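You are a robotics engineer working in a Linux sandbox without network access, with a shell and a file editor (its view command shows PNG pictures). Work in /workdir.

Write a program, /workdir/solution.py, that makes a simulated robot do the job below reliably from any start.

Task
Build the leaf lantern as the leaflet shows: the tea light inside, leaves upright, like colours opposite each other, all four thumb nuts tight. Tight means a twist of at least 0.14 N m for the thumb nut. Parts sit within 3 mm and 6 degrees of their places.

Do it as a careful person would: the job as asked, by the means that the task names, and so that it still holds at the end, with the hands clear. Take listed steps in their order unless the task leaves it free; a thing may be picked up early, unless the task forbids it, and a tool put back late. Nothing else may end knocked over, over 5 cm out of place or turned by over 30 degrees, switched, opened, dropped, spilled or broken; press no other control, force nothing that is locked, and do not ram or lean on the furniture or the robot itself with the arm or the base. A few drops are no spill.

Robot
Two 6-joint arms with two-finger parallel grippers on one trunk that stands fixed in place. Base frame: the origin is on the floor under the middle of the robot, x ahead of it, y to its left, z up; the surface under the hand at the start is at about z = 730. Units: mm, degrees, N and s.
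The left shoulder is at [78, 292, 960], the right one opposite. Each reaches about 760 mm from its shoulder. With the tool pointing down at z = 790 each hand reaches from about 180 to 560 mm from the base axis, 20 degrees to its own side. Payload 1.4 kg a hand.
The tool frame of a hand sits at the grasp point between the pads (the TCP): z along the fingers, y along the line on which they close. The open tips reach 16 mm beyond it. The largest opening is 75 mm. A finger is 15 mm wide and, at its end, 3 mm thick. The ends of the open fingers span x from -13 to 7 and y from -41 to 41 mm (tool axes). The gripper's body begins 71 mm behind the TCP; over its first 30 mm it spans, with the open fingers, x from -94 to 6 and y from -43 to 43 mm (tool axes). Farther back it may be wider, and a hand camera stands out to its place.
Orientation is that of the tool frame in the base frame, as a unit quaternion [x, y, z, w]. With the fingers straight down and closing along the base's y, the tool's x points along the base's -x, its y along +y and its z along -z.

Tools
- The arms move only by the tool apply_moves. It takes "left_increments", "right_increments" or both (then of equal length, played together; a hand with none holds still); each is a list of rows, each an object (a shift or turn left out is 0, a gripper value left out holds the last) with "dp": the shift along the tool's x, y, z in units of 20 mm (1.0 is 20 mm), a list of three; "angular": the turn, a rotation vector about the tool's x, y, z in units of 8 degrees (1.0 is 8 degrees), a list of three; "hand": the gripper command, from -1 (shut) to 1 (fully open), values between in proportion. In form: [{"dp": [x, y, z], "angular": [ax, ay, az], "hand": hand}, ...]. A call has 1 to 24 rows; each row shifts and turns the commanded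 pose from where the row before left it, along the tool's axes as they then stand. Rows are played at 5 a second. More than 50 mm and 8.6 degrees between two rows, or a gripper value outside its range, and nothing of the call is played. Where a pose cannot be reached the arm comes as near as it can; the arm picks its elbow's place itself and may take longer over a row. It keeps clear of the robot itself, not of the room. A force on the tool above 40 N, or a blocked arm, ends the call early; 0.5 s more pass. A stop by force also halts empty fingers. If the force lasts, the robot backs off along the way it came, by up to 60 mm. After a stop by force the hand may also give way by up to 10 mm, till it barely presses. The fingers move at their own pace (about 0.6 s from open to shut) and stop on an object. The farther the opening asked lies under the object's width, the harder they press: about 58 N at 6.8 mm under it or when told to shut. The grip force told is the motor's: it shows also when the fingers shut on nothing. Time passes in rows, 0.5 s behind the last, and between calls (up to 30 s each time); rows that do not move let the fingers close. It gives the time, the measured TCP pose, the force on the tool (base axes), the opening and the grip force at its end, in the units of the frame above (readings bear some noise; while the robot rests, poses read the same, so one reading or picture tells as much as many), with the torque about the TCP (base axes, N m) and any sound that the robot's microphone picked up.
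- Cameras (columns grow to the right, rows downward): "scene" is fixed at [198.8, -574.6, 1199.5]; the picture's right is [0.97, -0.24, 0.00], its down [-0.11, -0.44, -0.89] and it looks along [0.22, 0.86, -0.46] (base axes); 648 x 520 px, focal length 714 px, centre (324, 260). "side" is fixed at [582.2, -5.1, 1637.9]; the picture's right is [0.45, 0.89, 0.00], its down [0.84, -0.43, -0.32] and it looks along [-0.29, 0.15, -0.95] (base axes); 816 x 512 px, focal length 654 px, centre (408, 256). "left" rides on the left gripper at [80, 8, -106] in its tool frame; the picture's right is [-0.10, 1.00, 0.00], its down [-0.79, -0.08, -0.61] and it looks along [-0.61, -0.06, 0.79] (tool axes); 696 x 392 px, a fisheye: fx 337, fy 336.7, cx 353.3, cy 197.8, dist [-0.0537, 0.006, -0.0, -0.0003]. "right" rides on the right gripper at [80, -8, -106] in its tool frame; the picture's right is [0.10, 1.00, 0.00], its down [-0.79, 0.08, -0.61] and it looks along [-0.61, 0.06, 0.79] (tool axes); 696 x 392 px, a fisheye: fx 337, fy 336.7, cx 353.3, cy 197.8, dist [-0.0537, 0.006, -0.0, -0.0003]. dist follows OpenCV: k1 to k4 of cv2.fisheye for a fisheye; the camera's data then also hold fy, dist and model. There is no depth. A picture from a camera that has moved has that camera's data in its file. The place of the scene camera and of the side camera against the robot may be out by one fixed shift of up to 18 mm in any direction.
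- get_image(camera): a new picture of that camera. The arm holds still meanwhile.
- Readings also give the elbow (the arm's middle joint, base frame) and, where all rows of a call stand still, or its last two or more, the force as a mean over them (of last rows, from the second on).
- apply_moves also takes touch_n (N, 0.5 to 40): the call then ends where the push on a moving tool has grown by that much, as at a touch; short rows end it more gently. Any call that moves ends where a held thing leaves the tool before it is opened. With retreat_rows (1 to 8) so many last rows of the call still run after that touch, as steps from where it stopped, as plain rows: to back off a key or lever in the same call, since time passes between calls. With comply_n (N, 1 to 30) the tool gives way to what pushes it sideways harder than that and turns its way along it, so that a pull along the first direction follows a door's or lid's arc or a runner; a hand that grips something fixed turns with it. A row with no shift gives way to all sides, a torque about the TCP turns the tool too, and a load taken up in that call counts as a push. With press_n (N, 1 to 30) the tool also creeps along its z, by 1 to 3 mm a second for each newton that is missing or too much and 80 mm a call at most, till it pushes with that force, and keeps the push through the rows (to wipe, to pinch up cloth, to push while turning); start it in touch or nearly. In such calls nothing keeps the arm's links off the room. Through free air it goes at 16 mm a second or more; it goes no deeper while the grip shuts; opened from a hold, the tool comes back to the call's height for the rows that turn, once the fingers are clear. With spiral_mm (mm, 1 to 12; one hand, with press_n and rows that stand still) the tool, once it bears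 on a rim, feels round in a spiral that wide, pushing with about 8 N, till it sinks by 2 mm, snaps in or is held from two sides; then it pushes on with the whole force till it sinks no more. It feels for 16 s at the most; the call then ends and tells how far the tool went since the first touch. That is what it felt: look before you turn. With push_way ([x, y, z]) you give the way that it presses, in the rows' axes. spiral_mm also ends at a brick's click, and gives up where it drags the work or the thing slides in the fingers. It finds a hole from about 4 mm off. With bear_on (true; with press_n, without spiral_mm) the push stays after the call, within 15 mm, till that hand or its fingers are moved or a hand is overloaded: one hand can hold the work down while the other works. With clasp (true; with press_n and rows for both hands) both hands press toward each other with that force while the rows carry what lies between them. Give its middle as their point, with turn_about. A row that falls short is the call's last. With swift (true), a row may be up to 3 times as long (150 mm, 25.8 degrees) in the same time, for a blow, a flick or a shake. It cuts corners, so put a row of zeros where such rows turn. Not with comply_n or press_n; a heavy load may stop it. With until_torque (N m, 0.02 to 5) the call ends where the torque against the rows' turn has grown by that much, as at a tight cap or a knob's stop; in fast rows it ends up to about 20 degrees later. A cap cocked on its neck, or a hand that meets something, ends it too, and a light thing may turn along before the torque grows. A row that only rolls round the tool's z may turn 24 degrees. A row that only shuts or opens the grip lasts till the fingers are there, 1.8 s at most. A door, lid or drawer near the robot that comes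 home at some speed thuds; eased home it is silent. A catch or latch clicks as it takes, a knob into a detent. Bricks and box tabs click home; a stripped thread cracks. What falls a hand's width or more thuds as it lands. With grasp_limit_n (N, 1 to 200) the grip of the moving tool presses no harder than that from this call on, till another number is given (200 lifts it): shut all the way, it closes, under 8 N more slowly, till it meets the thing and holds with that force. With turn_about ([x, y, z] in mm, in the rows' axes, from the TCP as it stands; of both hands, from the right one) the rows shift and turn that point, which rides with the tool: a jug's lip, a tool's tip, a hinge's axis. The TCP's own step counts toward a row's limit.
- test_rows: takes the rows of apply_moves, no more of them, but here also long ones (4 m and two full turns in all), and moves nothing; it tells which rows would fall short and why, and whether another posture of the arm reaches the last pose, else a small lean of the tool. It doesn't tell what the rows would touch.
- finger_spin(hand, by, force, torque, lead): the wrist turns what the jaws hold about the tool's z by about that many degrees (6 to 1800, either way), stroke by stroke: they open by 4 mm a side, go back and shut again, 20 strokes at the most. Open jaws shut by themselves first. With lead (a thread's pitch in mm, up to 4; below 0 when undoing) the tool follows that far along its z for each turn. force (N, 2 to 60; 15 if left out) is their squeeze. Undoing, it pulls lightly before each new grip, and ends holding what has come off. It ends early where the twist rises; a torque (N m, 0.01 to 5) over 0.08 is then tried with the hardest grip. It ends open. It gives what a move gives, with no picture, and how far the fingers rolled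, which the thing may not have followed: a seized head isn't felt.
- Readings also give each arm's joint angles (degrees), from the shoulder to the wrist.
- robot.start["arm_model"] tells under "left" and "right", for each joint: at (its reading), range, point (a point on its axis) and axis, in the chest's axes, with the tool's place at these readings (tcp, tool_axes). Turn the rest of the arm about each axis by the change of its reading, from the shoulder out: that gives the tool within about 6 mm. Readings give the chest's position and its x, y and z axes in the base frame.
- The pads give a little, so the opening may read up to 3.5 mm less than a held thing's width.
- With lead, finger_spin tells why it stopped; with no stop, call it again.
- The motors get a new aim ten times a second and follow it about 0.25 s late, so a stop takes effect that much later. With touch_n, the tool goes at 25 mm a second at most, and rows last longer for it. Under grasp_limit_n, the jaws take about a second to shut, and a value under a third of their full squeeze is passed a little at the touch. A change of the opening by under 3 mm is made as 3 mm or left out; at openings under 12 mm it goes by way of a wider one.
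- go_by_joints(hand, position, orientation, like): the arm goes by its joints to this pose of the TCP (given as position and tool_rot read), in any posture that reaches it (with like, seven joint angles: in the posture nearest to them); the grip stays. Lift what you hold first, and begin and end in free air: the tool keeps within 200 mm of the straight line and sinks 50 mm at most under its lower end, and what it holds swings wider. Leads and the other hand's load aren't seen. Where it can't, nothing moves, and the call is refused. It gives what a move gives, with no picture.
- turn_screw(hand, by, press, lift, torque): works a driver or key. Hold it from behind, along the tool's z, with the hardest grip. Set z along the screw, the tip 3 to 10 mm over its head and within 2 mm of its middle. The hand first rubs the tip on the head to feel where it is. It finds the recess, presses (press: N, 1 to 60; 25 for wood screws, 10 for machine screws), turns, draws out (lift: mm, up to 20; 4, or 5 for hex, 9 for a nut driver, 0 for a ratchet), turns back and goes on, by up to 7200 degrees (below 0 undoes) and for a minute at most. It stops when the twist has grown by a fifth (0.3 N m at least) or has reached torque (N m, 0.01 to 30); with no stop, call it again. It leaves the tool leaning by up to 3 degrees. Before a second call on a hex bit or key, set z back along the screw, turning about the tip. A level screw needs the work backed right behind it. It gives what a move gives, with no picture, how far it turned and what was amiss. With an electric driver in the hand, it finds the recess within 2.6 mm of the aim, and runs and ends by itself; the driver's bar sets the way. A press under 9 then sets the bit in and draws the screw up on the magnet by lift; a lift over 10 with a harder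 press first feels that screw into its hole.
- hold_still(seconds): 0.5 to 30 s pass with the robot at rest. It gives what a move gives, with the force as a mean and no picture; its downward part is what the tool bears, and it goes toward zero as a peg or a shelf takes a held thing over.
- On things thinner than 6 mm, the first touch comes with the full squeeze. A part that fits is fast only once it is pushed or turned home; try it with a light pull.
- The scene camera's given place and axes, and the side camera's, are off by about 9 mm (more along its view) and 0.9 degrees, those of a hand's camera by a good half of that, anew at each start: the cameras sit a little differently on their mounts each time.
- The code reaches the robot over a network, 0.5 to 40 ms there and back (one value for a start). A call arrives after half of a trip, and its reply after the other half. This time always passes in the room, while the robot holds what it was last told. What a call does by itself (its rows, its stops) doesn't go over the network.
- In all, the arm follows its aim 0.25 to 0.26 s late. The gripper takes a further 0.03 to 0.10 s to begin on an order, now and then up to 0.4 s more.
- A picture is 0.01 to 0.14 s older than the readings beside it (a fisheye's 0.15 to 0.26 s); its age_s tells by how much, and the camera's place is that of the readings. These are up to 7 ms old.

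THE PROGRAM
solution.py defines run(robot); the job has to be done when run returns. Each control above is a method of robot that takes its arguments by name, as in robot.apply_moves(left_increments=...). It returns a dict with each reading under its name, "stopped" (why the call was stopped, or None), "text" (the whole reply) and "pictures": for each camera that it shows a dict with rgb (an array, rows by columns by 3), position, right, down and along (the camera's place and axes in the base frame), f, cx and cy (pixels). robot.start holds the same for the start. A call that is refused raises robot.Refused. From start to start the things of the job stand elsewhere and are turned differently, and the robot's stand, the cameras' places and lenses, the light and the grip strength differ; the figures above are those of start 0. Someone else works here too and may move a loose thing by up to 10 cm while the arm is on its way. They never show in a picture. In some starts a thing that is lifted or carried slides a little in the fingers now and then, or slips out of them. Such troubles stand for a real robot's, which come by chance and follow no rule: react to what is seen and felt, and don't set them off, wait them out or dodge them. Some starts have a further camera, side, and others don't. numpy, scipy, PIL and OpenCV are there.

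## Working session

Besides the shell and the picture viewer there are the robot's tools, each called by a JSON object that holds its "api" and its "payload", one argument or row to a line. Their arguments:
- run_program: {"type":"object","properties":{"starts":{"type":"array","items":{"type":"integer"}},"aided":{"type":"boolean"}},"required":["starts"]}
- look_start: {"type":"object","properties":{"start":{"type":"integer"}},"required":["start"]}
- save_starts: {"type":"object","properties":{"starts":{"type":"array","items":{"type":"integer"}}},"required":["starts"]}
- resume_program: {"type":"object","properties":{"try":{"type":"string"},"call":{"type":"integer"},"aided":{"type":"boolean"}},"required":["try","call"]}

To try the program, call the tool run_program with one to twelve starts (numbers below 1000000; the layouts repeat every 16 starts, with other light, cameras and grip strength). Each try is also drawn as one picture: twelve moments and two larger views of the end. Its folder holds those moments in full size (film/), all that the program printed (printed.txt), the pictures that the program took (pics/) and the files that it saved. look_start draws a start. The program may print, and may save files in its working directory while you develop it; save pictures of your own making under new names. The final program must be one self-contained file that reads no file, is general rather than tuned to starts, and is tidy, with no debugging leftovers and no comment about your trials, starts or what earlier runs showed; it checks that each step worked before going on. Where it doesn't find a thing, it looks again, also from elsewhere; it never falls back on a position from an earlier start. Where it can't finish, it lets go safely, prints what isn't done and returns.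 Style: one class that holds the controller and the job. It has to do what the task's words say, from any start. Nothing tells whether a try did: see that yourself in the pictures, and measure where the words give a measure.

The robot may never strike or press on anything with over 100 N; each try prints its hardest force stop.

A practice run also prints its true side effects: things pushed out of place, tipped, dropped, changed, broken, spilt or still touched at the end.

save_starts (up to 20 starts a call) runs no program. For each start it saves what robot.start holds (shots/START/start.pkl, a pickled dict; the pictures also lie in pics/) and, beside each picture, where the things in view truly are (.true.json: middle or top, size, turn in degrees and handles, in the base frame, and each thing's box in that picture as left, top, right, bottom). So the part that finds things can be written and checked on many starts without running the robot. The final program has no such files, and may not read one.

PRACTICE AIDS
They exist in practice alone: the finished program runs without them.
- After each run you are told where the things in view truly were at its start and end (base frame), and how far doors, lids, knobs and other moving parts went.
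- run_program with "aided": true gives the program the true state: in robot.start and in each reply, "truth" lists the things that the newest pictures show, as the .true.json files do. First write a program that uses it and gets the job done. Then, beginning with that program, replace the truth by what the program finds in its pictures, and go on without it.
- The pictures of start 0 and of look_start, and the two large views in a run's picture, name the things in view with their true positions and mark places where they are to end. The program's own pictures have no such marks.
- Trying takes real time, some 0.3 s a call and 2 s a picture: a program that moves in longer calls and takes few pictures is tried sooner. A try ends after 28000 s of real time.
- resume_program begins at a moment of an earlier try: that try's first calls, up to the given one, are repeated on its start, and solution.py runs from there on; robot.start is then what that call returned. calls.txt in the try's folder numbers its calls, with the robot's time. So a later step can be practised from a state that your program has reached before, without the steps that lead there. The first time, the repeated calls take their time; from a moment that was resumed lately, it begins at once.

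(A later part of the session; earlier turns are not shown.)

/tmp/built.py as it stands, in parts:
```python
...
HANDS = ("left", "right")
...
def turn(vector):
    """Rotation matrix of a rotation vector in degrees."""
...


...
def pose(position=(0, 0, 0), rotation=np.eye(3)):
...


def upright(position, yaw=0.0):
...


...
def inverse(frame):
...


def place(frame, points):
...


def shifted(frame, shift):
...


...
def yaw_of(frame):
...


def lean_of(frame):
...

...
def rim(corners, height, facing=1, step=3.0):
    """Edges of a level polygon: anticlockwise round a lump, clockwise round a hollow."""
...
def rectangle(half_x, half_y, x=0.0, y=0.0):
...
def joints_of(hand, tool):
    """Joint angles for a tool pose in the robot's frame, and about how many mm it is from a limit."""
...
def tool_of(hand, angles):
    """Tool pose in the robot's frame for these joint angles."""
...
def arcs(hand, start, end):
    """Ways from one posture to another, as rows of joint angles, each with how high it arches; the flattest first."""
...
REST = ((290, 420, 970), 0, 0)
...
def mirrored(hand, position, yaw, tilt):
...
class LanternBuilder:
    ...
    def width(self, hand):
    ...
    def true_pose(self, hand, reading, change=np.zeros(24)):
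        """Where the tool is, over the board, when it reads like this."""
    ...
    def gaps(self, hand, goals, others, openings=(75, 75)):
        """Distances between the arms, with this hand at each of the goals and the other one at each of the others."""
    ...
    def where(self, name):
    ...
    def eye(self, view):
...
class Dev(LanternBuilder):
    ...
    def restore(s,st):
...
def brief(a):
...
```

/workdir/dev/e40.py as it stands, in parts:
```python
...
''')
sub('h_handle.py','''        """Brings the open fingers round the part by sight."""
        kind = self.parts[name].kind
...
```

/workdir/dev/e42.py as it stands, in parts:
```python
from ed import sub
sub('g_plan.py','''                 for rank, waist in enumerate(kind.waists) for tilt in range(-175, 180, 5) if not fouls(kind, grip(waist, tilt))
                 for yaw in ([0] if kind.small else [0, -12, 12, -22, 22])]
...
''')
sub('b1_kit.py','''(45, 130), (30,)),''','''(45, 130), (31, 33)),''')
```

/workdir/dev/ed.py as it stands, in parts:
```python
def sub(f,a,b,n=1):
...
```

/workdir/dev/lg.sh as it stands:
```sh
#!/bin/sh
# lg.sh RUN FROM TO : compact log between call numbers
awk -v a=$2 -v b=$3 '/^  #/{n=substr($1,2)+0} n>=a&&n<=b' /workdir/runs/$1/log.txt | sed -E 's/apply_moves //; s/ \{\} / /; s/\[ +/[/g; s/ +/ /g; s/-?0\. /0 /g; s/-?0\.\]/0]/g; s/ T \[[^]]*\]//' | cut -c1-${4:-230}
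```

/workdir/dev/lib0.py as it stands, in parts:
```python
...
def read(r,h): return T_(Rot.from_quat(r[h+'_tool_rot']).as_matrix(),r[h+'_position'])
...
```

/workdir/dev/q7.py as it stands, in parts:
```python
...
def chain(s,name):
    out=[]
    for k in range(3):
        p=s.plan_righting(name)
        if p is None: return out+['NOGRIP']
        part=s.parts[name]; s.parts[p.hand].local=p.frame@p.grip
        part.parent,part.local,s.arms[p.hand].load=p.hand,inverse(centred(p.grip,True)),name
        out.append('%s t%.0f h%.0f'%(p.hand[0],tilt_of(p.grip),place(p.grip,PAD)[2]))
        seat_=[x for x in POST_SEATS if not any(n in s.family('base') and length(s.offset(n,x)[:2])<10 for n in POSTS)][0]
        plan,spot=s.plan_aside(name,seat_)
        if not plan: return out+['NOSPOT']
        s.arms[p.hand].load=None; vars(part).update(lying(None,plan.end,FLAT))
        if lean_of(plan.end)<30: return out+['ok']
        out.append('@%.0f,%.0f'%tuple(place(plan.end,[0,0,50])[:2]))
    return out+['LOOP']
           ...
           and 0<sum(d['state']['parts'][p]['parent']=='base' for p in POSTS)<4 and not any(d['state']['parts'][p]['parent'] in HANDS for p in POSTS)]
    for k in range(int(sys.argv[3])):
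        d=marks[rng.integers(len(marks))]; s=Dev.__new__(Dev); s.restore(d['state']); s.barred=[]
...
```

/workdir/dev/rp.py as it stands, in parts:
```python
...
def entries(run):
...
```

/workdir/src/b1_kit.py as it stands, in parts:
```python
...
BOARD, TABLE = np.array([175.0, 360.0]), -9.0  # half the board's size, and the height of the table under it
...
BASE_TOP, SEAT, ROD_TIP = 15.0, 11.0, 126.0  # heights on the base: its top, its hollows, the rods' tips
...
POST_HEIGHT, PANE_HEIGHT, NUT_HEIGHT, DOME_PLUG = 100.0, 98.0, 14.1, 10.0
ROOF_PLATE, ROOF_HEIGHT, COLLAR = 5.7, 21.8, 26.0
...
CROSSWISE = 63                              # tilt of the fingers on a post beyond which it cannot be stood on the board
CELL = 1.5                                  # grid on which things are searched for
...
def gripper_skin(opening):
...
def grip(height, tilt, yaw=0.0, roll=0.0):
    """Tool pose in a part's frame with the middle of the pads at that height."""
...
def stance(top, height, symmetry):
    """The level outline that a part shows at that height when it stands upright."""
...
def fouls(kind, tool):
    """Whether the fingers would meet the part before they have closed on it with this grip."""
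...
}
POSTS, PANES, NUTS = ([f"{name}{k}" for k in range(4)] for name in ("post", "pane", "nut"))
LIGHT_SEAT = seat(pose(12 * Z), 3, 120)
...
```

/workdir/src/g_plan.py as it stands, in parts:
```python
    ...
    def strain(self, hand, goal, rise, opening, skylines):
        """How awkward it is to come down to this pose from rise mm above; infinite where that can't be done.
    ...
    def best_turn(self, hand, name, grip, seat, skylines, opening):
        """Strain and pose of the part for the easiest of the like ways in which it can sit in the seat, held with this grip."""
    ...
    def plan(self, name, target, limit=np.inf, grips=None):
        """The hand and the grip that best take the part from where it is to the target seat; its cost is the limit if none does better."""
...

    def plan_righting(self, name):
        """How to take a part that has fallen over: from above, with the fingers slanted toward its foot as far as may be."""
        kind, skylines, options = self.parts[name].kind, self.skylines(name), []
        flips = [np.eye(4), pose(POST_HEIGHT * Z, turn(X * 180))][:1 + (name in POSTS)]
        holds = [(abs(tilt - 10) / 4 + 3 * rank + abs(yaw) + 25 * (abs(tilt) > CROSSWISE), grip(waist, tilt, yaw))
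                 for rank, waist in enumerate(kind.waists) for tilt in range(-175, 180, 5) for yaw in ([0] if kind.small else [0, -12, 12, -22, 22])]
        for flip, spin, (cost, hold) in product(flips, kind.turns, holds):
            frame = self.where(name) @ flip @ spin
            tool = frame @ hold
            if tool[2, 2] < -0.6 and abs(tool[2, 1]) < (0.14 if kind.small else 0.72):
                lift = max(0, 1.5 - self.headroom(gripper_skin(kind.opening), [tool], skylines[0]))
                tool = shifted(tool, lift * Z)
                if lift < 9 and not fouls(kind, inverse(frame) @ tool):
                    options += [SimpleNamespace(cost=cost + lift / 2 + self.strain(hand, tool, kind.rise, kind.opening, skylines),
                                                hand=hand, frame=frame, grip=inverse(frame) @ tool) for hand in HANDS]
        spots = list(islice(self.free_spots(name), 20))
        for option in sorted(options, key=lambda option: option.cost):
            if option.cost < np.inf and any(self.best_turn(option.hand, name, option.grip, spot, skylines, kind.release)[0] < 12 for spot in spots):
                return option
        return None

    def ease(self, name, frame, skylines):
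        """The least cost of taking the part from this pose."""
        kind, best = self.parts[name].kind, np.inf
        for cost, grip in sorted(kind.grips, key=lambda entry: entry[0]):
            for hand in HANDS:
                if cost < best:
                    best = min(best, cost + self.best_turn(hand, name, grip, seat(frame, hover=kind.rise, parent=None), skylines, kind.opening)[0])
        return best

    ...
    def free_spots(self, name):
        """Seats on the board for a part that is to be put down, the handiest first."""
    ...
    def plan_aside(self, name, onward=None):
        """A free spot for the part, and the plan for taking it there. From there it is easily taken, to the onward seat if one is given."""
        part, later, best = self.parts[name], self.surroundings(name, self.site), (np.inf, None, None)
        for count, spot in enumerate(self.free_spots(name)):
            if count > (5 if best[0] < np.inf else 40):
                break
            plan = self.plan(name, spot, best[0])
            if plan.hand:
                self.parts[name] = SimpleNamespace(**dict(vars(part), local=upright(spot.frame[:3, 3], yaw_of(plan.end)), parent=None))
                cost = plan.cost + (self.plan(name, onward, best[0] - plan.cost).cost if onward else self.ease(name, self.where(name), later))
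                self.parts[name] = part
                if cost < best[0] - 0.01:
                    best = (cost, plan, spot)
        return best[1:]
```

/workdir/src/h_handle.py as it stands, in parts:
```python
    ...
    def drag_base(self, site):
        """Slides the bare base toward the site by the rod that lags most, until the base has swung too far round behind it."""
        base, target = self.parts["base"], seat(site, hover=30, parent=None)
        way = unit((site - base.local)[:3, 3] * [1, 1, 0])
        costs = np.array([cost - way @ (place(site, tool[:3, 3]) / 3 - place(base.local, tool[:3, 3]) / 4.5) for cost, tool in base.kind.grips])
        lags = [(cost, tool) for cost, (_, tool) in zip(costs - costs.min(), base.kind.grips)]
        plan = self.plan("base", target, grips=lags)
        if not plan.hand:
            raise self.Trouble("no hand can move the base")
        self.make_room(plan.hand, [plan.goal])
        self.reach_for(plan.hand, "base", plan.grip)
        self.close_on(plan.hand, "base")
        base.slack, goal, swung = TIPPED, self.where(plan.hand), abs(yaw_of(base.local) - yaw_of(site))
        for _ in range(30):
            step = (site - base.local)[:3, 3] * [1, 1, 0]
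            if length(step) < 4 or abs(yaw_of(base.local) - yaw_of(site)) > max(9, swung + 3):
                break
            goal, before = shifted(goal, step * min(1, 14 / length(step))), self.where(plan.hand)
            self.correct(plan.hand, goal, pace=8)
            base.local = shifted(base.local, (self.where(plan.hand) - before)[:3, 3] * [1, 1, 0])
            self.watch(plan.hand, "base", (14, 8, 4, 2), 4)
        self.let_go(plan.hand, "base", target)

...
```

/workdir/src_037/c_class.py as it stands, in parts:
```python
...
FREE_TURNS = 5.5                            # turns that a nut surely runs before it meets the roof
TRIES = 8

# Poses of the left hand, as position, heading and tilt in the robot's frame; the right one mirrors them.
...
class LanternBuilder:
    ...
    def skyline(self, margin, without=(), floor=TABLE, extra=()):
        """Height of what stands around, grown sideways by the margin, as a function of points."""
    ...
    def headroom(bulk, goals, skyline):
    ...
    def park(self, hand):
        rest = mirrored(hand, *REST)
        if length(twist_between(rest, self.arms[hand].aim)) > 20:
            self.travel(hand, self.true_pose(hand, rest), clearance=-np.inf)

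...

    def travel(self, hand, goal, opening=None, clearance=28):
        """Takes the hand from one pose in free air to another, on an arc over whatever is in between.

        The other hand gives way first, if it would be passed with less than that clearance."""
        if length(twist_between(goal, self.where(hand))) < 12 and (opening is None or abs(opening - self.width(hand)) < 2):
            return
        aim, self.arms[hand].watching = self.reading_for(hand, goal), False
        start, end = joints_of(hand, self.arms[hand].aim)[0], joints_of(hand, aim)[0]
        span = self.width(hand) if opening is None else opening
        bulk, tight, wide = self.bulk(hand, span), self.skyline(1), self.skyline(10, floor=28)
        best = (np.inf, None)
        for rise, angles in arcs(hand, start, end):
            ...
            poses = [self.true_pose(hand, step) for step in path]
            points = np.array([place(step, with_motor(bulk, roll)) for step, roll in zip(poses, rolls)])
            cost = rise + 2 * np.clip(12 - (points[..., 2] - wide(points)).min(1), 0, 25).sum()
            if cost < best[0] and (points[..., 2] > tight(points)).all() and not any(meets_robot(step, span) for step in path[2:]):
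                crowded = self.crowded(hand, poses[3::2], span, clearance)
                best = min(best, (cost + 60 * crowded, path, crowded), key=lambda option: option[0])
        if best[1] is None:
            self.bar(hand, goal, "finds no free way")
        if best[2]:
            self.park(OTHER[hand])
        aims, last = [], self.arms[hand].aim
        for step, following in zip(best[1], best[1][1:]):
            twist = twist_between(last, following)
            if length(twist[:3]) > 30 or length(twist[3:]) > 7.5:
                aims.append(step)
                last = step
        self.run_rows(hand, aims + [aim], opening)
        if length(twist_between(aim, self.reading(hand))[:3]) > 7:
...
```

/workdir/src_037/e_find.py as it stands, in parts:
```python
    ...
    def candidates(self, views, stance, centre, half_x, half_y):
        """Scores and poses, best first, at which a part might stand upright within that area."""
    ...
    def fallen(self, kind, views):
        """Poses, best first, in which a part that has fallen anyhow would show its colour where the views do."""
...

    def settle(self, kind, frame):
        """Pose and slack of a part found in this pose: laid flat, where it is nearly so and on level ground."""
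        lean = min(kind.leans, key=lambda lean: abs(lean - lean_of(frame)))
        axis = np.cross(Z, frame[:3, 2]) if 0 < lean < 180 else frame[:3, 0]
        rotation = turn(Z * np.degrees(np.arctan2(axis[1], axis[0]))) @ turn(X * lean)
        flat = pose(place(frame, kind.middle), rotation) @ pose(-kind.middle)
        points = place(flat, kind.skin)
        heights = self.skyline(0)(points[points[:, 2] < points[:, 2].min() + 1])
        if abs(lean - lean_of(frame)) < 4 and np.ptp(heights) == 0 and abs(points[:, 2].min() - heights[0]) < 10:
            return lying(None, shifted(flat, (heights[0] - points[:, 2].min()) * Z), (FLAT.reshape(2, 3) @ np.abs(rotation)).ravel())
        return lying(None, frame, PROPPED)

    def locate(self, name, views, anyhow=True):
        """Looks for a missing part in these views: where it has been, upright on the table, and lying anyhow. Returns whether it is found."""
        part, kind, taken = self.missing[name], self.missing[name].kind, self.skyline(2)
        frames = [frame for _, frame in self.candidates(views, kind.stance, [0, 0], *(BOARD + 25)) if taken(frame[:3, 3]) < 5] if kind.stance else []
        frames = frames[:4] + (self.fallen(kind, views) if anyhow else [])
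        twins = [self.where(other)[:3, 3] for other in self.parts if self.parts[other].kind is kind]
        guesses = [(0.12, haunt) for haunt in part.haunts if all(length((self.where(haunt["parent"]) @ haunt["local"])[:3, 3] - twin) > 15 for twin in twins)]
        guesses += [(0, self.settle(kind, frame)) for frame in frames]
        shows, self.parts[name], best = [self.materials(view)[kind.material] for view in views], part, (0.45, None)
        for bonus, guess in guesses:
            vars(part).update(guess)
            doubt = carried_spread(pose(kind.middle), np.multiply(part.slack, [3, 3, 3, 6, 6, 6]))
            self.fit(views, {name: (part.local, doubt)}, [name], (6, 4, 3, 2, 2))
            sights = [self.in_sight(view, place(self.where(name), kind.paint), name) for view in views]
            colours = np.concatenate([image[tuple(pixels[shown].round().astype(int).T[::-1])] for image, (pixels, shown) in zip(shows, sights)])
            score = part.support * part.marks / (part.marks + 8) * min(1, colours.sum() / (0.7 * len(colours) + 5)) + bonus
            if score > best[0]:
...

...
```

View /workdir/v/a.png

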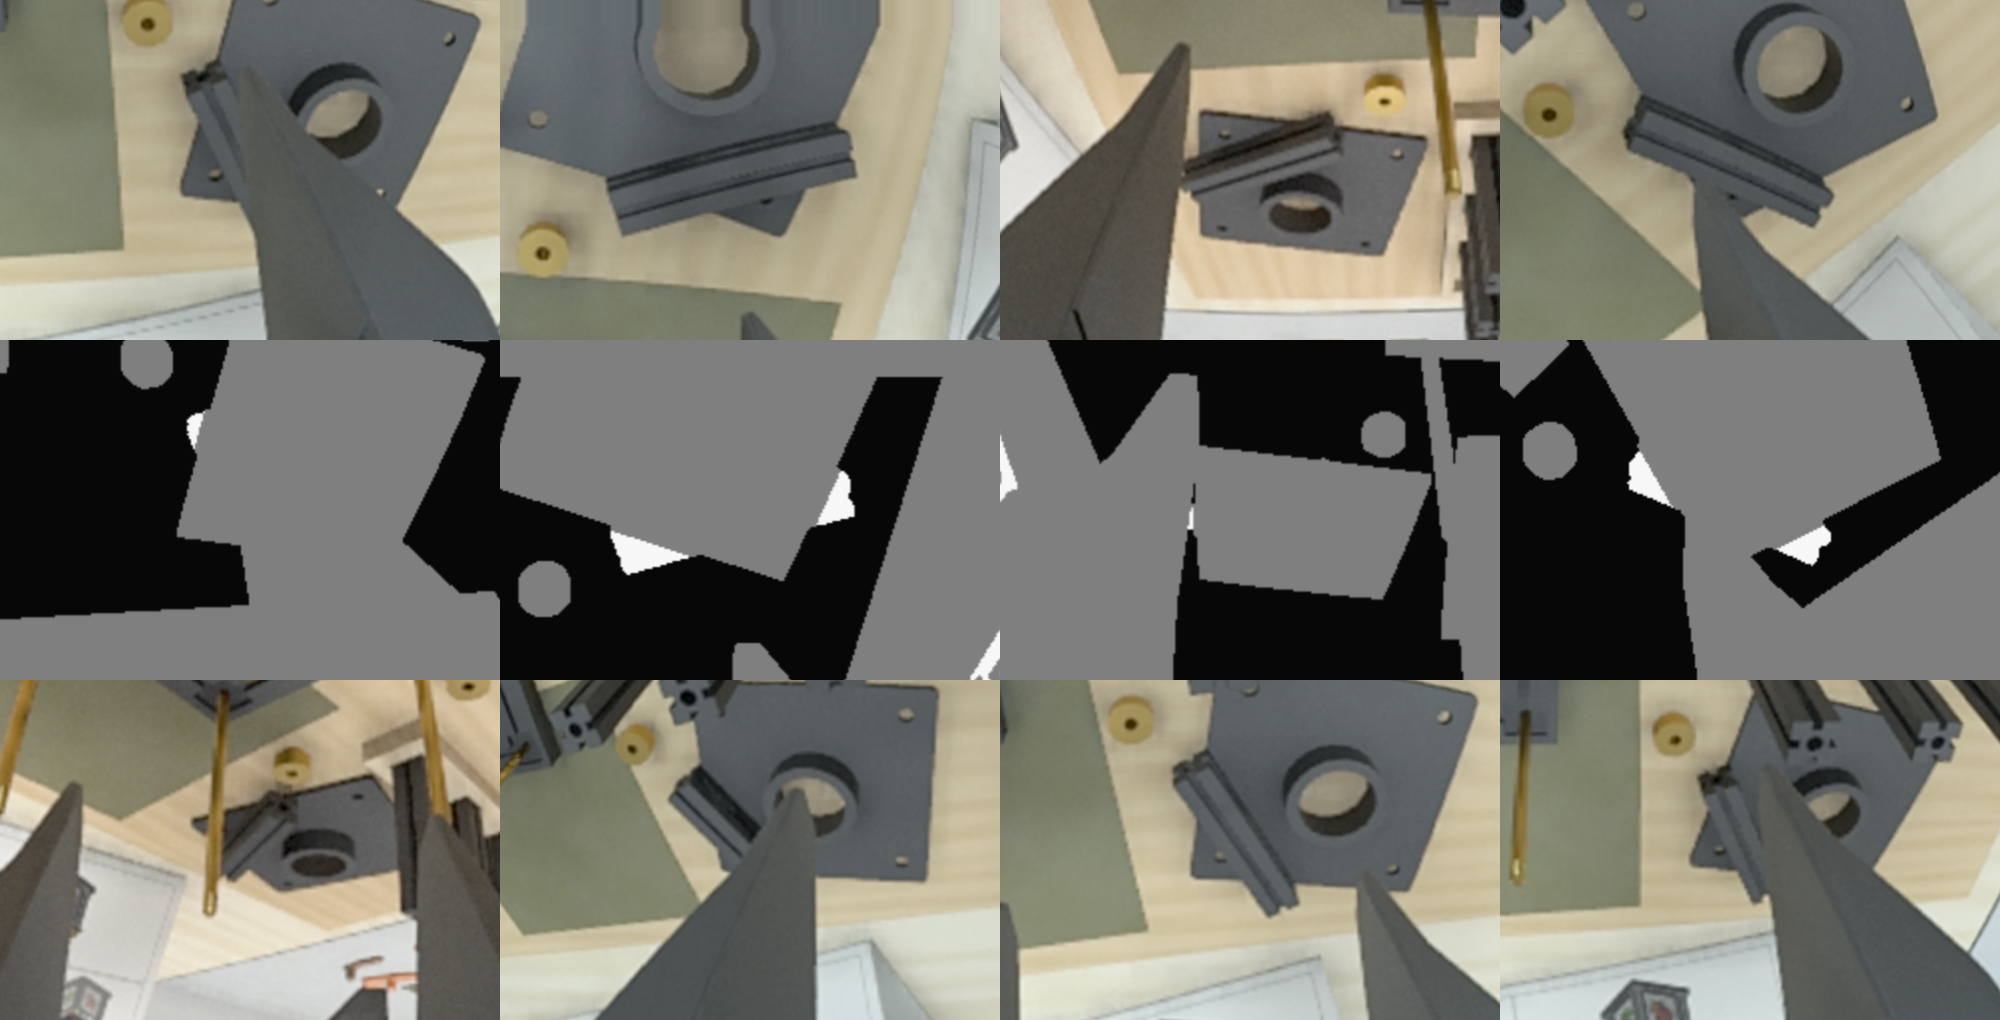

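```bash
cd /workdir/dev; cat > e43.py <<'EOF'
from ed import sub
sub('b1_kit.py','''POSTS, PANES, NUTS = (''','''LYING_POSTS = [stance(rim(rectangle(10, 50), 0, step=CELL) + rim(rectangle(2.2, 50), 0, step=CELL), ground + 20, 180) for ground in (0, ROOF_PLATE, BASE_TOP)]
POSTS, PANES, NUTS = (''')
sub('e_find.py','''        frames = frames[:4] + (self.fallen(kind, views) if anyhow else [])
''','''        frames = frames[:4] + (self.fallen(kind, views) if anyhow else [])
        frames += [frame @ pose([0, POST_HEIGHT / 2, top.height - 10], turn(X * 90)) for top in LYING_POSTS if name in POSTS
                   for _, frame in self.candidates(views, top, [0, 0], *BOARD)[:4]]
''')
EOF
python e43.py; python fd.py 038_start401 171 4 /workdir/v/a.png;  python fd.py 038_start401 171 8
```

```text
post3 True 7.3s 44 ('<[ 33.79 134.24  15.37] z[0.92 0.39 0.  ] yaw 113>', array([1. , 1. , 1. , 1.5, 1.5, 1.5]))
39 0.96/71 [-124.    5.   16.] 90 [-119.7    5.6   10.1] 89
36 0.95/114 [ 79. 153.  16.] 90 [ 79.8 153.8  15.4] 90
38 0.76/45 [-44. 284.  16.] 90 [-44.9 284.   17.1] 89
37 0.63/23 [-35. 288.  16.] 90 [-35.6 289.4  15.6] 90
32 0.61/117 [ 80. 152.  10.] 90 [ 82.3 152.7  10. ] 90
41 0.59/41 [-44. 284.  25.] 90 [-44.8 284.   23.4] 96
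{cost=17.65 hand=left frame=<[125.86 173.27  15.47] z[-0.92 -0.39 -0.  ] yaw -73> grip=<[ 8.31  0.03 80.5 ] z[-0.77  0.   -0.64] yaw 180>} tilt -50 1.0s
post3 True 10.9s 44 ('<[ 33.83 134.23  15.43] z[ 0.92  0.39 -0.  ] yaw 113>', array([1. , 1. , 1. , 1.5, 1.5, 1.5]))
36 0.94/203 [ 79. 153.  16.] 90 [ 79.9 153.7  15.4] 90
32 0.68/209 [ 83. 153.  10.] 90 [ 81.8 153.1  11.1] 92
37 0.44/195 [-74. 252.  16.] 90 [-73.6 251.4  16.5] 91
39 0.41/201 [-74. 233.  16.] 90 [-73.6 232.2  16.5] 89
25 0.41/262 [188. 107.  65.] 20 [188.5 107.1  64.3] 21
34 0.41/225 [-73. 233.  10.] 90 [-72.2 231.6  12.8] 87
{cost=17.63 hand=left frame=<[125.9  173.26  15.41] z[-0.92 -0.39  0.  ] yaw -66> grip=<[ 8.25  0.03 80.5 ] z[-0.77  0.   -0.64] yaw -180>} tilt -50 1.0s
```

```bash
cd /workdir/dev; cat > e44.py <<'EOF'
from ed import sub
sub('e_find.py','''        frames += [frame @ pose([0, POST_HEIGHT / 2, top.height - 10], turn(X * 90)) for top in LYING_POSTS if name in POSTS
                   for _, frame in self.candidates(views, top, [0, 0], *BOARD)[:4]]
''','''        frames += list(self.lying_posts(views)) if name in POSTS else []
''')
sub('e_find.py','''    def settle(self, kind, frame):''','''    def lying_posts(self, views):
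        """Poses in which the edges in the views suggest a post lying flat: on the board, or dark on dark on the roof or the base."""
        ground, outline = self.skyline(0), rim(rectangle(10, POST_HEIGHT / 2), 0, step=CELL) + rim(rectangle(2.2, POST_HEIGHT / 2), 0, step=CELL)
        for level in (0, ROOF_PLATE, BASE_TOP):
            top = stance(outline, level + 20, 180)
            frames = [frame for _, frame in self.candidates(views, top, [0, 0], *BOARD)
                      if abs(ground(place(frame, top.edges[:, :3] * [0.6, 0.9, 1])).max() - level) < 2]
            yield from (frame @ pose([0, POST_HEIGHT / 2, level + 10], turn(X * 90)) for frame in frames[:3])

    def settle(self, kind, frame):''')
sub('e_find.py','''ground, outline = self.skyline(0), rim''','''ground, face = self.skyline(0), rim''')
sub('e_find.py','''stance(outline, level + 20, 180)''','''stance(face, level + 20, 180)''')
sub('b1_kit.py','''LYING_POSTS = [stance(rim(rectangle(10, 50), 0, step=CELL) + rim(rectangle(2.2, 50), 0, step=CELL), ground + 20, 180) for ground in (0, ROOF_PLATE, BASE_TOP)]
''','')
s=open('../src/g_plan.py').read()
a=s.index('    def plan_righting'); b=s.index('    def ease(')
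s=s[:a]+'''    def plan_righting(self, name, limit=np.inf):
        """How to take a part that has fallen over: from above, with the fingers slanted toward its foot as far as may be."""
        kind, skylines, best = self.parts[name].kind, self.skylines(name), SimpleNamespace(cost=limit, hand=None)
        flips, spots = [np.eye(4), pose(POST_HEIGHT * Z, turn(X * 180))][:1 + (name in POSTS)], list(islice(self.free_spots(name), 20))
        holds = sorted((abs(tilt - 10) / 4 + 3 * rank + abs(yaw) + RELAYING * (abs(tilt) > CROSSWISE), waist, tilt, yaw)
                       for rank, waist in enumerate(kind.waists) for tilt in range(-175, 180, 5) for yaw in ([0] if kind.small else [0, -12, 12, -22, 22]))
        for (cost, *hold), flip, spin in product(holds, flips, kind.turns):
            frame = self.where(name) @ flip @ spin
            tool = frame @ grip(*hold)
            if cost < best.cost and tool[2, 2] < -0.6 and abs(tool[2, 1]) < (0.14 if kind.small else 0.72):
                lift = max(0, 1.5 - self.headroom(gripper_skin(kind.opening), [tool], skylines[0]))
                taken = inverse(frame) @ shifted(tool, lift * Z)
                for hand in HANDS if lift < 9 and not fouls(kind, taken) else ():
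                    total = cost + lift / 2 + self.strain(hand, frame @ taken, kind.rise, kind.opening, skylines)
                    if total < best.cost and any(self.best_turn(hand, name, taken, spot, skylines, kind.release)[0] < 12 for spot in spots):
                        best = SimpleNamespace(cost=total, hand=hand, frame=frame, grip=taken)
        return best

'''+s[b:]
open('../src/g_plan.py','w').write(s)
sub('g_plan.py','''                self.parts[name] = SimpleNamespace(**dict(vars(part), local=upright(spot.frame[:3, 3], yaw_of(plan.end)), parent=None))
                cost = plan.cost + (self.plan(name, onward, best[0] - plan.cost).cost if onward else self.ease(name, self.where(name), later))
                self.parts[name] = part
''','''                laid = name in POSTS and lean_of(plan.end) > 45
                self.parts[name] = SimpleNamespace(**dict(vars(part), local=plan.end if laid else upright(spot.frame[:3, 3], yaw_of(plan.end)), parent=None))
                if laid:
                    cost = plan.cost + self.plan_righting(name, best[0] - plan.cost).cost
                else:
                    cost = plan.cost + (self.plan(name, onward, best[0] - plan.cost).cost if onward else self.ease(name, self.where(name), later))
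                self.parts[name] = part
''')
sub('g_plan.py','''            if count > (5 if best[0] < np.inf else 40):''','''            if count > (5 if best[0] < RELAYING else 40):''')
sub('h_handle.py','''        if not plan:
            self.handled = None''','''        if not plan.hand:
            self.handled = None''')
sub('c_class.py','''TRIES = 8
''','''RELAYING = 35                               # what it costs, in a plan, that a fallen part cannot be stood up at once
TRIES = 8
''')
EOF
python e44.py; sed -i 's/p=s.plan_righting(name)$/p=s.plan_righting(name)/; s/if p is None: return/if not p.hand: return/' q7.py; python fd.py 038_start401 171 4; (timeout 550 python q7.py 038 1 4 > /tmp/q7a.txt 2>&1 &) ; timeout 550 python q7.py 034 2 4 2>&1 | tail -30; sleep 25; cat /tmp/q7a.txt
```

```text
post3 True 7.1s 41 ('<[ 33.79 134.24  15.37] z[0.92 0.39 0.  ] yaw 113>', array([1. , 1. , 1. , 1.5, 1.5, 1.5]))
35 0.95/114 [ 79. 153.  16.] 90 [ 79.8 153.8  15.4] 90
40 0.64/95 [-166.  171.   25.] 90 [-162.3  172.3   22.7] 92
32 0.56/203 [184. 150.  10.] 90 [182.7 149.   10. ] 89
20 0.52/147 [202. 106.  68.] 129 [203.3 107.4  68.4] 130
11 0.45/98 [197. 115.  86.] 27 [197.  114.7  87. ] 27
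37 0.45/99 [ 73. 251.  16.] 90 [ 74.  249.1  15.6] 90
{cost=17.65 hand=left frame=<[125.86 173.27  15.47] z[-0.92 -0.39 -0.  ] yaw -73> grip=<[ 8.31  0.03 80.5 ] z[-0.77  0.   -0.64] yaw 180>} tilt -50 0.6s
t81 (488,10 d126) l t105 h76 @-149,210 l t60 h76 ok 4s
t81 (493,21 d135) l t110 h76 @-149,210 l t60 h76 ok 4s
t84 (327,82 d167) l t-75 h76 @-117,34 l t-40 h76 ok 5s
t84 (368,-21 d86) r t80 h90 @-133,-14 r t-45 h76 ok 6s
t89 (466,44 d100) l t95 h76 @-101,34 l t55 h76 ok 7s
t90 (472,51 d100) l t110 h76 @-149,-14 l t55 h76 ok 4s
t91 (537,23 d135) l t115 h76 @-117,258 l t-40 h76 ok 7s
t92 (512,7 d109) NOGRIP 1s
t93 (262,291 d374) NOGRIP 1s
t95 (571,39 d167) r t130 h76 @27,-110 r t-50 h76 ok 4s
t95 (561,116 d199) l t-85 h90 @-117,226 l t-40 h76 ok 5s
Counter({('ok', 2): 37, ('ok', 4): 9, ('NOGRIP', 1): 2})
400 (242,-46 d150) NOGRIP 1s
Traceback (most recent call last):
  File "/workdir/dev/q7.py", line 27, in <module>
    d=marks[rng.integers(len(marks))]; s=Dev.__new__(Dev); s.restore(d['state']); s.barred=[]
            ~~~~~~~~~~~~^^^^^^^^^^^^
  File "numpy/random/_generator.pyx", line 677, in numpy.random._generator.Generator.integers
  File "numpy/random/_bounded_integers.pyx", line 1334, in numpy.random._bounded_integers._rand_int64
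ValueError: high <= 0
```

```bash
cd /workdir; sh dev/lg.sh 038_start414 490 503 230; sh dev/lg.sh 038_start406 700 712 200;  sh dev/lg.sh 038_start410 748 754 260
```

```text
 #492 right 1 t 505.0 w 14.1 F [-0.9, -0.3, -0.8] 
>> back_off right
 #493 right 3 t 506.2 w 14.1 F [0.1, -0.2, -1.0] 
 look [('right', 494), ('left', 495)] board 0.98 right [0.77 0.04 0.13 -0.06 0.1 0.09] left [-0.1 0.11 -0.03 0 0 -0.01] | pane3 0.93/108 [0.16 0.36 0.28 -0.3 0.04 -0.27] | base 0.85/182 [-0.06 0.06 0.13 0.04 0.03 0.03] | post0 0.9
== MARK 495 pane3 t=506
>> install [roof] seat<[0 0 111.] z[0 0 1.] yaw 0>
>> fetch [roof] seat<[0 0 111.] z[0 0 1.] yaw 0>
<< plan roof {cost=3.63 name=roof hand=left grip=<[-1.69 1.69 25.8 ] z[0.24 -0.24 -0.94] yaw 135> end=<[41.7 -67.48 112.71] z[0 0 1.] yaw -96> goal=<[40.24 -65.64 138.52] z[0.21 -0.27 -0.94] yaw 129>} 0.8s
<< lookout right <[-142.01 -116.55 198.21] z[0.48 0.13 -0.87] yaw -165> 0.2s
>> travel right <[-142.01 -116.55 198.21] z[0.48 0.13 -0.87] yaw -165> 75
>> travel left <[-59.16 396.5 232.73] z[0.01 -0.02 -1. ] yaw 179> clearance=-inf
 #496 left 21 t 510.1 w 74.9 F [-1.5, 1.4, -1.3] {'left hand out of reach, approached as far as the arm can': 'row 5 (row 5: the arm would meet the other arm; short by 10.0 mm and 1.0 degrees)'}
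>> bar left <[-58.99 396.14 232.69] z[0.01 -0.02 -1. ] yaw 179> did not get there: out of reach
!! TROUBLE 496 the left hand did not get there: out of reach
>> recover
>> back_off left
>> back_off right
>> install [roof] seat<[0 0 111.] z[0 0 1.] yaw 0>
>> fetch [roof] seat<[0 0 111.] z[0 0 1.] yaw 0>
<< plan roof {cost=3.61 name=roof hand=left grip=<[-1.69 1.69 25.8 ] z[0.24 -0.24 -0.94] yaw 135> end=<[41.7 -67.48 112.71] z[0 0 1.] yaw -96> goal=<[40.24 -65.64 138.52] z[0.21 -0.27 -0.94] yaw 129>} 0.2s
<< lookout right <[-142.01 -116.55 198.21] z[0.48 0.13 -0.87] yaw -165> 0.2s
>> travel right <[-142.01 -116.55 198.21] z[0.48 0.13 -0.87] yaw -165> 75
>> travel left <[-58.99 396.14 232.69] z[0.01 -0.02 -1. ] yaw 179> clearance=-inf
 #497 left 15 t 512.8 w 74.9 F [-0.1, 1.4, -0.1] {'left hand out of reach, approached as far as the arm can': 'row 1 (row 1: the arm would meet the other arm; short by 29.0 mm and 3.0 degrees)'}
>> bar left <[-58.99 396.14 232.69] z[0.01 -0.02 -1. ] yaw 179> did not get there: out of reach
!! TROUBLE 497 the left hand did not get there: out of reach
>> recover
>> back_off left
>> back_off right
>> install [roof] seat<[0 0 111.] z[0 0 1.] yaw 0>
>> fetch [roof] seat<[0 0 111.] z[0 0 1.] yaw 0>
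<< plan roof {cost=3.61 name=roof hand=left grip=<[-1.69 1.69 25.8 ] z[0.24 -0.24 -0.94] yaw 135> end=<[41.7 -67.48 112.71] z[0 0 1.] yaw -96> goal=<[40.24 -65.64 138.52] z[0.21 -0.27 -0.94] yaw 129>} 0.5s
<< lookout right <[-142.01 -116.55 198.21] z[0.48 0.13 -0.87] yaw -165> 0.2s
>> travel right <[-142.01 -116.55 198.21] z[0.48 0.13 -0.87] yaw -165> 75
>> travel left <[-58.99 396.14 232.69] z[0.01 -0.02 -1. ] yaw 179> clearance=-inf
 #498 left 15 t 518.5 w 74.9 F [0.3, 0.1, 0.1] 
 #499 right 12 t 521.5 w 74.6 F [0.3, 0.6, 0.5] 
>> pick left roof <[-1.69 1.69 25.8 ] z[0.24 -0.24 -0.94] yaw 135>
>> travel left <[69.8 270.47 70.09] z[0.34 -0.04 -0.94] yaw 174> 70
 #500 left 11 t 524.3 w 70.1 F [0.0, -0.2, 0.4] 
 look [('left', 501)] board 1.00 left [0.36 -0.39 -0.38 0.03 0.11 0.06] | roof 0.23/124 [-1.61 -1.39 0.77 3.19 -2.51 0.79] | base 0.96/45 [-0.54 -0.46 0.04 -0.06 -0.09 0.24] | pane1 1.00/42 [-0.05 -0.28 0.46 -0.07 -0.03 -0.36] | p
<< regain roof False 0.4s
 look [('left', 501)] board 0.99 left [0.08 0.04 -0.11 0 0.01 0 ] | roof 0.16/157 [1.44 0.01 -0.43 -0.53 1.64 -1.85] | base 0.96/45 [-0.03 -0.15 0.04 -0.08 -0.04 0.06] | pane1 1.00/42 [0.02 0 0.01 0 0.01 0.02] | post2 0.96/38 [0.0
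>> lose roof is not where it was
!! TROUBLE 501 the roof is not where it was
>> recover
>> back_off left
>> back_off right
>> install [roof] seat<[0 0 111.] z[0 0 1.] yaw 0>
>> search roof
>> travel left <[3.07 268.57 165. ] z[0 0 -1.] yaw 180> 75
 #502 left 5 t 526.7 w 74.9 F [0.8, 0.2, -0.8] 
 look [('left', 503)] board 1.00 left [-0.28 -0.26 0.21 0.01 -0.04 -0.01] | base 0.85/97 [0.51 0.13 -0.06 -0.03 -0.01 -0.33]
>> travel left <[60.91 337.5 165. ] z[0 0 -1.] yaw 100> 75
 #700 left 3 t 760.0 w 35.4 F [0.3, -0.2, -0.6] 
 look [('left', 701)] board 0.91 left [0.38 0.26 0.14 -0.07 0.03 0.05] | nut1 1.00/44 [0.1 -0.05 0 0 0 0 ] | base 1.00/43 [0.05 -0.29 0 0 0 -0.01] | pane3 1.00/40 [-0.05 -0.02 0.15 -0.06 -0.03 -0.21] 
 #702 left 1 {'grasp_limit_n': 200} t 761.1 w 20.5 F [-1.6, -0.2, 0.4] 
 look [('left', 703)] board 0.91 left [-0.19 0.1 0.14 -0.01 0.01 -0.04] | nut1 0.98/40 [-0.32 0.57 0 0 0 0 ] | base 1.00/43 [0.1 -0.24 0 0 0 -0.11] | pane3 1.00/40 [-0.06 0.02 0.04 -0.01 -0.02 0 ] | p
 #704 left 6 t 763.0 w 20.5 F [-0.3, -0.2, -0.9] 
 look [('left', 705)] board 0.93 left [-0.1 0.05 -0.22 0.04 0 0 ] | nut1 0.98/40 [-0.04 0.14 0.01 0.07 -0.1 0.01] | base 1.00/43 [-0.16 -0.76 0 0 0 -0.09] | pane3 0.99/72 [0.1 -0.06 -0.11 0.08 0.13 0.
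>> insert left nut1 seat<[-88.2 46.8 0 ] z[0 0 1.] yaw -4>
>> travel left <[-88.53 43.65 65.72] z[0.03 0.5 -0.87] yaw 86>
 #706 left 24 t 769.2 w 20.5 F [-1.0, 2.2, -0.5] 
 #707 left 8 t 771.4 w 20.5 F [0.8, -1.5, -0.6] 
 look [('left', 708)] board 0.91 left [-0.41 0.47 1.12 0.11 -0.18 -0.18] | nut1 0.91/42 [0 0.06 0.39 0.11 -0.15 0.01] | base 0.99/70 [0.13 0.21 0 0 0 -0.45] | pane3 0.93/73 [-0.55 0.13 -0.02 -0.09 -0.
<< regain nut1 True 0.5s
 look [('left', 708)] board 0.93 left [-0.04 0.04 0.14 0 -0.01 -0.01] | nut1 0.88/41 [-0.05 0.05 0.38 -0.27 0.43 0 ] | base 0.99/70 [-0.01 0.06 0 0 0 0.01] | pane3 0.96/73 [0.01 0 -0.01 0.01 0 0.03] |
 #709 left 3 t 773.2 w 20.5 F [0.4, 1.0, 0.6] 
 #710 left 2 t 774.0 w 20.5 F [-0.8, 1.5, 0.4] {'left hand out of reach, approached as far as the arm can': 'row 1 (row 1: joint 4 at its end (1 is at the shoulder); short by 5.0 mm and 2.0 degrees)'}
>> bar left <[-89.79 45.22 70.69] z[0.04 0.65 -0.76] yaw 87> did not get there: out of reach
!! TROUBLE 710 the left hand did not get there: out of reach
>> recover
>> back_off left
>> back_off right
>> install [nut0 nut1 nut2 nut3] seat<[-50 -50 122.6] z[0 0 1.] yaw 0>
<< offset nut0 [99.98 -0.66 -0.5 ] 0.0s
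<< offset nut2 [100.02 100.03 -0.57] 0.0s
<< offset nut3 [-0.1 99.67 -0.15] 0.0s
>> fetch [nut1] seat<[-50 -50 122.6] z[0 0 1.] yaw 0>
<< plan nut1 {cost=inf hand=None} 0.1s
>> set_aside nut1 seat<[-50 -50 122.6] z[0 0 1.] yaw 0>
<< plan nut1 {cost=3.37 name=nut1 hand=left grip=<[3.81 2.07 20.76] z[-0.55 -0.31 -0.78] yaw -149> end=<[-56.81 29.88 1.04] z[0.09 0.13 0.99] yaw -154> goal=<[-57.49 29.12 22.22] z[0.28 0.41 -0.87] ya
<< plan nut1 {cost=12.03 name=nut1 hand=right grip=<[0 0 20] z[0 0 -1.] yaw 75> end=<[5.89 -50.35 123.91] z[0 0 1.] yaw 60> goal=<[5.89 -50.36 143.91] z[0 0 -1.] yaw -120>} 0.7s
<< plan nut1 {cost=2.14 name=nut1 hand=left grip=<[3.81 2.07 20.76] z[-0.55 -0.31 -0.78] yaw -149> end=<[-56.81 61.88 1.04] z[0.09 0.13 0.99] yaw -154> goal=<[-57.49 61.12 22.22] z[0.28 0.41 -0.87] ya
<< plan nut1 {cost=10.45 name=nut1 hand=right grip=<[0.61 1.05 21.06] z[-0.09 -0.15 -0.98] yaw 60> end=<[5.89 -50.35 123.91] z[0 0 1.] yaw 60> goal=<[5.28 -51.41 144.97] z[0.09 0.15 -0.98] yaw -120>} 
<< plan nut1 {cost=2.04 name=nut1 hand=left grip=<[3.81 2.07 20.76] z[-0.55 -0.31 -0.78] yaw -149> end=<[-88.27 45.69 1.04] z[0.01 0.16 0.99] yaw -124> goal=<[-88.48 44.7 22.22] z[0.04 0.5 -0.87] yaw 
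<< plan nut1 {cost=3.12 name=nut1 hand=right grip=<[1.22 0 21.06] z[-0.17 0 -0.98] yaw -0> end=<[5.89 -50.35 123.91] z[0 0 1.] yaw 60> goal=<[5.28 -51.41 144.97] z[0.09 0.15 -0.98] yaw -120>} 0.3s
<< plan nut1 {cost=4.61 name=nut1 hand=left grip=<[3.81 2.07 20.76] z[-0.55 -0.31 -0.78] yaw -149> end=<[-56.81 -2.12 1.04] z[0.09 0.13 0.99] yaw -154> goal=<[-57.49 -2.88 22.22] z[0.28 0.41 -0.87] ya
<< plan nut1 {cost=0.55 hand=None} 0.1s
<< plan nut1 {cost=5.16 hand=None} 0.0s
<< plan nut1 {cost=0.81 name=nut1 hand=left grip=<[3.81 2.07 20.76] z[-0.55 -0.31 -0.78] yaw -149> end=<[-88.27 77.69 1.04] z[0.01 0.16 0.99] yaw -124> goal=<[-88.48 76.7 22.22] z[0.04 0.5 -0.87] yaw 
<< plan nut1 {cost=4.36 hand=None} 0.5s
<< plan_aside nut1 [{cost=2.04 name=nut1 hand=left grip=<[3.81 2.07 20.76] z[-0.55 -0.31 -0.78] yaw -149> end=<[-88.27 45.69 1.04] z[0.01 0.16 0.99] yaw -124> goal=<[-88.48 44.7 22.22] z[0.04 0.5 -0.8
>> pick left nut1 <[3.81 2.07 20.76] z[-0.55 -0.31 -0.78] yaw -149>
>> insert left nut1 seat<[-88.2 46.8 0 ] z[0 0 1.] yaw -124>
>> travel left <[-88.48 44.7 67.22] z[0.04 0.5 -0.87] yaw 87>
 look [('left', 711)] board 0.95 left [-0.02 1.6 0.45 0.01 -0.14 -0.22] | nut1 0.93/42 [-0.22 -0.02 0.62 -0.51 0.81 0 ] | base 0.98/51 [-0.01 -0.23 0 0 0 0.04] | post3 0.91/21 [-0.06 -0.03 0 -0.08 0.0
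<< regain nut1 True 0.4s
 look [('left', 711)] board 0.95 left [-0.01 0.05 0.05 0 -0.02 -0.01] | nut1 0.98/40 [-0.03 0.09 0.43 -0.17 0.31 0.01] | base 0.96/51 [0.05 0.01 0 0 0 0.02] | post3 0.91/21 [-0.01 0.01 0 -0.01 -0.01 0
 #712 left 2 t 778.0 w 20.5 F [0.8, -1.1, -0.7] 
 #749 left 9 {'swift': True} t 762.0 w 19.6 F [0.9, 0.1, 3.8] 
 stroke nut2 (180.0, 120.0, 3.0) felt [0.00] left 5.73/0.17
 #750 left 1 t 762.7 w 19.6 F [-1.9, 1.7, -2.4] 
 #751 left 1 t 763.6 w 32.5 F [-1.6, 1.1, 0.5] 
 look [('left', 752), ('right', 753)] board 0.96 left [1.13 1.44 -0.32 -0.09 0.03 -0.21] right [0.24 -0.28 0.01 0.02 0.01 0.04] | nut2 0.34/110 [0.15 0.31 0.3 0 0 0 ] | base 0.64/165 [-0.26 0.91 0.13 -0.15 -0.01 -1.65] | post0 0.18/17 [0.08 -0.08 0 0.06 0.05 -
<< regain nut2 False 0.3s
 look [('left', 752), ('right', 753)] board 0.96 left [-0.06 0.07 0.06 -0.01 0.02 0.01] right [-0.08 0.15 -0.13 -0.03 0 -0.01] | nut2 0.28/105 [0.01 0.18 0.24 0 0 0 ] | base 0.91/179 [-0.92 0.31 -0.03 -0.38 -0.36 -1.31] | post0 1.00/16 [-0.23 0.19 0 -0.18 -0.2
>> lose nut2 has not stayed on its rod
!! TROUBLE 753 the thumb nut has not stayed on its rod
>> recover
>> back_off left
 #754 left 2 t 765.2 w 32.5 F [-1.1, 1.2, -1.1] 
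>> back_off right
>> install [nut0 nut1 nut2 nut3] seat<[-50 50 122.6] z[0 0 1.] yaw 0>
>> search nut2
>> travel left <[-173.47 -55.37 165. ] z[0 0 -1.] yaw 180> 75
```

```bash
cd /workdir/dev; python - <<'EOF'
from ed import sub
sub('g_plan.py','''if lift < 9 and not fouls(kind, taken) else ():''','''if lift < 9 and not (kind.small and fouls(kind, taken)) else ():''')
EOF
sed -i 's/^    for k in range(int(sys.argv\[3\])):/    for k in range(int(sys.argv[3]) if marks else 0):/' q7.py
(timeout 550 python q7.py 038 1 5 > /tmp/q7a.txt 2>&1 &) ; cat > q9.py <<'EOF'
from rp import *
d=[d for d in entries('038_start414') if d['tag']=='mark' and d['n']==495][0]
s=Dev.__new__(Dev); s.restore(d['state']); hand='left'
print(brief(s.where('left')),brief(s.where('right')))
aim=mirrored(hand,*REST)
start,end=joints_of(hand,s.arms[hand].aim)[0],joints_of(hand,aim)[0]
print(start.round(),end.round())
for rise,angles in arcs(hand,start,end):
    poses=[s.true_pose(hand,tool_of(hand,a)) for a in angles]
    g=s.gaps(hand,poses[:20:2],[s.where('right')],(75,s.width('right'))).ravel()
    print(rise,g.round().astype(int))
    if rise>6: break
EOF
python q9.py; sleep 200; cat /tmp/q7a.txt
```

```text
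<[-170.44  -12.67  209.55] z[ 0.48 -0.14 -0.87] yaw 165> <[ -7.19 -64.11 140.62] z[ 0.02  0.25 -0.97] yaw -96>
[-75.  -1. 113.  51.  64. -57.] [ 24.   6. 101.  73.  90.  24.]
0 [ 35  20   9   2 -10 -11   0  18  40  63]
6 [42 43 43 26 16  8 12 25 44 67]
6 [42 44 45 29 19 11 11 25 47 72]
6 [41 42 41 24 10 -1  5 18 33 57]
6 [41 40 38 19  6  1  4 20 39 62]
6 [43 38 30 18 10 14 21 32 50 69]
6 [44 41 35 29 20 15 20 34 53 74]
6 [42 37 24  7  1  3 12 23 38 59]
6 [40 30 15  7  3  3 15 29 44 65]
6 [42 44 47 50 51 40 16 13 29 61]
6 [43 46 50 54 58 46 28 15 30 65]
6 [41 42 44 43 40 28  5  3 20 50]
6 [41 39 39 38 38 25  6  3 25 56]
12 [42 45 47 35 20 15 24 40 54 74]
400 (242,-46 d150) l t-100 h90 @-101,-190 r t60 h76 ok 6s
411 (526,8 d119) l t110 h76 @-117,258 l t-40 h76 ok 7s
412 (545,-40 d135) r t-70 h90 @91,-110 r t-40 h76 ok 4s
414 (373,99 d140) l t90 h50 @-85,50 l t60 h76 ok 8s
414 (421,144 d189) l t85 h76 @43,114 l t-40 h76 ok 7s
Counter({('ok', 2): 45, ('ok', 4): 5})
```

```bash
cd /workdir/dev; python - <<'EOF'
from ed import sub
sub('c_class.py','''self.travel(hand, self.true_pose(hand, rest), clearance=-np.inf)''','''self.travel(hand, self.true_pose(hand, rest), clearance=12, yielding=True)''')
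sub('c_class.py','''opening=None, clearance=28):''','''opening=None, clearance=28, yielding=False):''')
sub('c_class.py','''The other hand gives way first, if it would be passed with less than that clearance."""''','''If the other hand would be passed with less than that clearance, it gives way first, unless this one is doing so."""''')
sub('c_class.py','''        if best[2]:
''','''        if best[2] and not yielding:
''')
EOF
cd ..; python - <<'EOF'
import glob,re,collections
c=collections.Counter(); n=0; per=collections.defaultdict(list)
for f in sorted(glob.glob('runs/0[23]*/printed.txt')):
    t=open(f).read(); b=f.split('/')[1]
    if int(b[:3])<20: continue
    done=len(re.findall(r'pane\d \d+',t))
    for m in re.finditer(r'(\*drop )?\[!\d+ the ([a-z ]+) slipped',t):
        if not m.group(1): c[m.group(2)]+=1; per[m.group(2)].append(b)
    n+=done/4
print(n,c); print(dict(per))
EOF
```

```text
84.75 Counter({'thumb nut': 14, 'post': 4, 'pane': 3, 'dome': 3, 'lantern': 1, 'roof': 1})
{'post': ['021_start12', '021_start38', '034_start86', '037_start324'], 'thumb nut': ['021_start14', '026_start201', '033_start66', '033_start75', '033_start79', '034_start86', '035_start111', '036_start302', '036_start315', '037_start320', '037_start327', '037_start330', '037_start339', '037_start339'], 'pane': ['027_start12', '027_start47', '035_start111'], 'dome': ['036_start313', '036_start313', '038_start404'], 'lantern': ['036_start315'], 'roof': ['037_start339']}
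```

```bash
cd /workdir; for r in 027_start12 027_start47 035_start111 037_start339; do echo $r; cut -c1-900 runs/$r/printed.txt; done; grep -n "pane" runs/035_start111/calls.txt | head -3; ls runs/035_start111
```

```text
027_start12
survey 32; light 60; clear 142; bring 189; light 189; post3 233; post2 289; post1 337; post0 385; pane0 427; pane1 489; pane2 528; [!538 the pane slipped out of the fingers] [!593 the pane is nowhere to be seen] [!647 the pane is nowhere to be seen] [!701 the pane is nowhere to be seen] [!755 the pane is nowhere to be seen] [!809 the pane is nowhere to be seen] [!863 the pane is nowhere to be seen] [!917 the pane is nowhere to be seen] The lantern is not finished: the panes and all after that are not done, because the pane is nowhere to be seen.
stand 919; 2013 s real, 491 cpu
027_start47
survey 32; light 66; clear 133; bring 182; light 182; post3 226; post2 270; post1 315; post0 358; pane1 405; pane0 470; [!480 the pane slipped out of the fingers] [!535 the pane is nowhere to be seen] [!589 the pane is nowhere to be seen] [!643 the pane is nowhere to be seen] [!697 the pane is nowhere to be seen] [!751 the pane is nowhere to be seen] [!805 the pane is nowhere to be seen] [!859 the pane is nowhere to be seen] The lantern is not finished: the panes and all after that are not done, because the pane is nowhere to be seen.
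stand 861; 1939 s real, 498 cpu
035_start111
survey 32; *drop [!46 the tea light slipped out of the fingers] @light -145,-72,17 L0 light 100; [!134 the thumb nut slipped out of the fingers] @nut2 -72,102,7 L0 clear 182; bring 252; light 252; post3 297; post2 353; post1 396; post0 442; pane1 500; pane0 553; pane2 602; [!618 the pane slipped out of the fingers] @pane3 133,-237,49 L4 pane3 690; *drop [!705 the roof slipped out of the fingers] @roof 63,238,11 L0 roof 744; *drop [!758 the thumb nut slipped out of the fingers] @nut3 -26,-58,8 L0 nut3 826; nut2 853; *drop [!866 the thumb nut slipped out of the fingers] @nut0 3,108,7 L0 nut0 913; dome 940; 1872 s real, 256 cpu
037_start339
survey 32; light 72; clear 94; bring 120; light 120; post3 194; [!244 the left hand does not get the post right down] post2 274; post1 327; [!382 the left hand does not get the post right down] post0 417; pane0 456; pane1 498; pane2 537; pane3 580; [!593 the roof slipped out of the fingers] @roof 125,215,11 L0 roof 635; nut3 668; *drop [!681 the thumb nut slipped out of the fingers] @nut2 -57,87,7 L0 nut2 717; [!755 the thumb nut slipped out of the fingers] @nut1 -137,19,7 L0 [!838 the thumb nut slipped out of the fingers] @nut1 23,-16,128 L90 [!849 the thumb nut lies where no hand can take it] @nut1 23,-16,128 L90 nut0 920; [!920 the thumb nut lies where no hand can take it] @nut1 19,-20,128 L90 [!929 the thumb nut lies where no hand can take it] @nut1 19,-20,128 L90 [!940 the thumb nut lies where no hand can take it] @nut1 19,-20,128 L90 [!951 the thumb nut lies where no hand can take 
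stand 999; 2012 s real, 311 cpu
calls.txt
film
film.png
log.txt
moves.pkl
pics
printed.txt
solution.py
states.pkl
```

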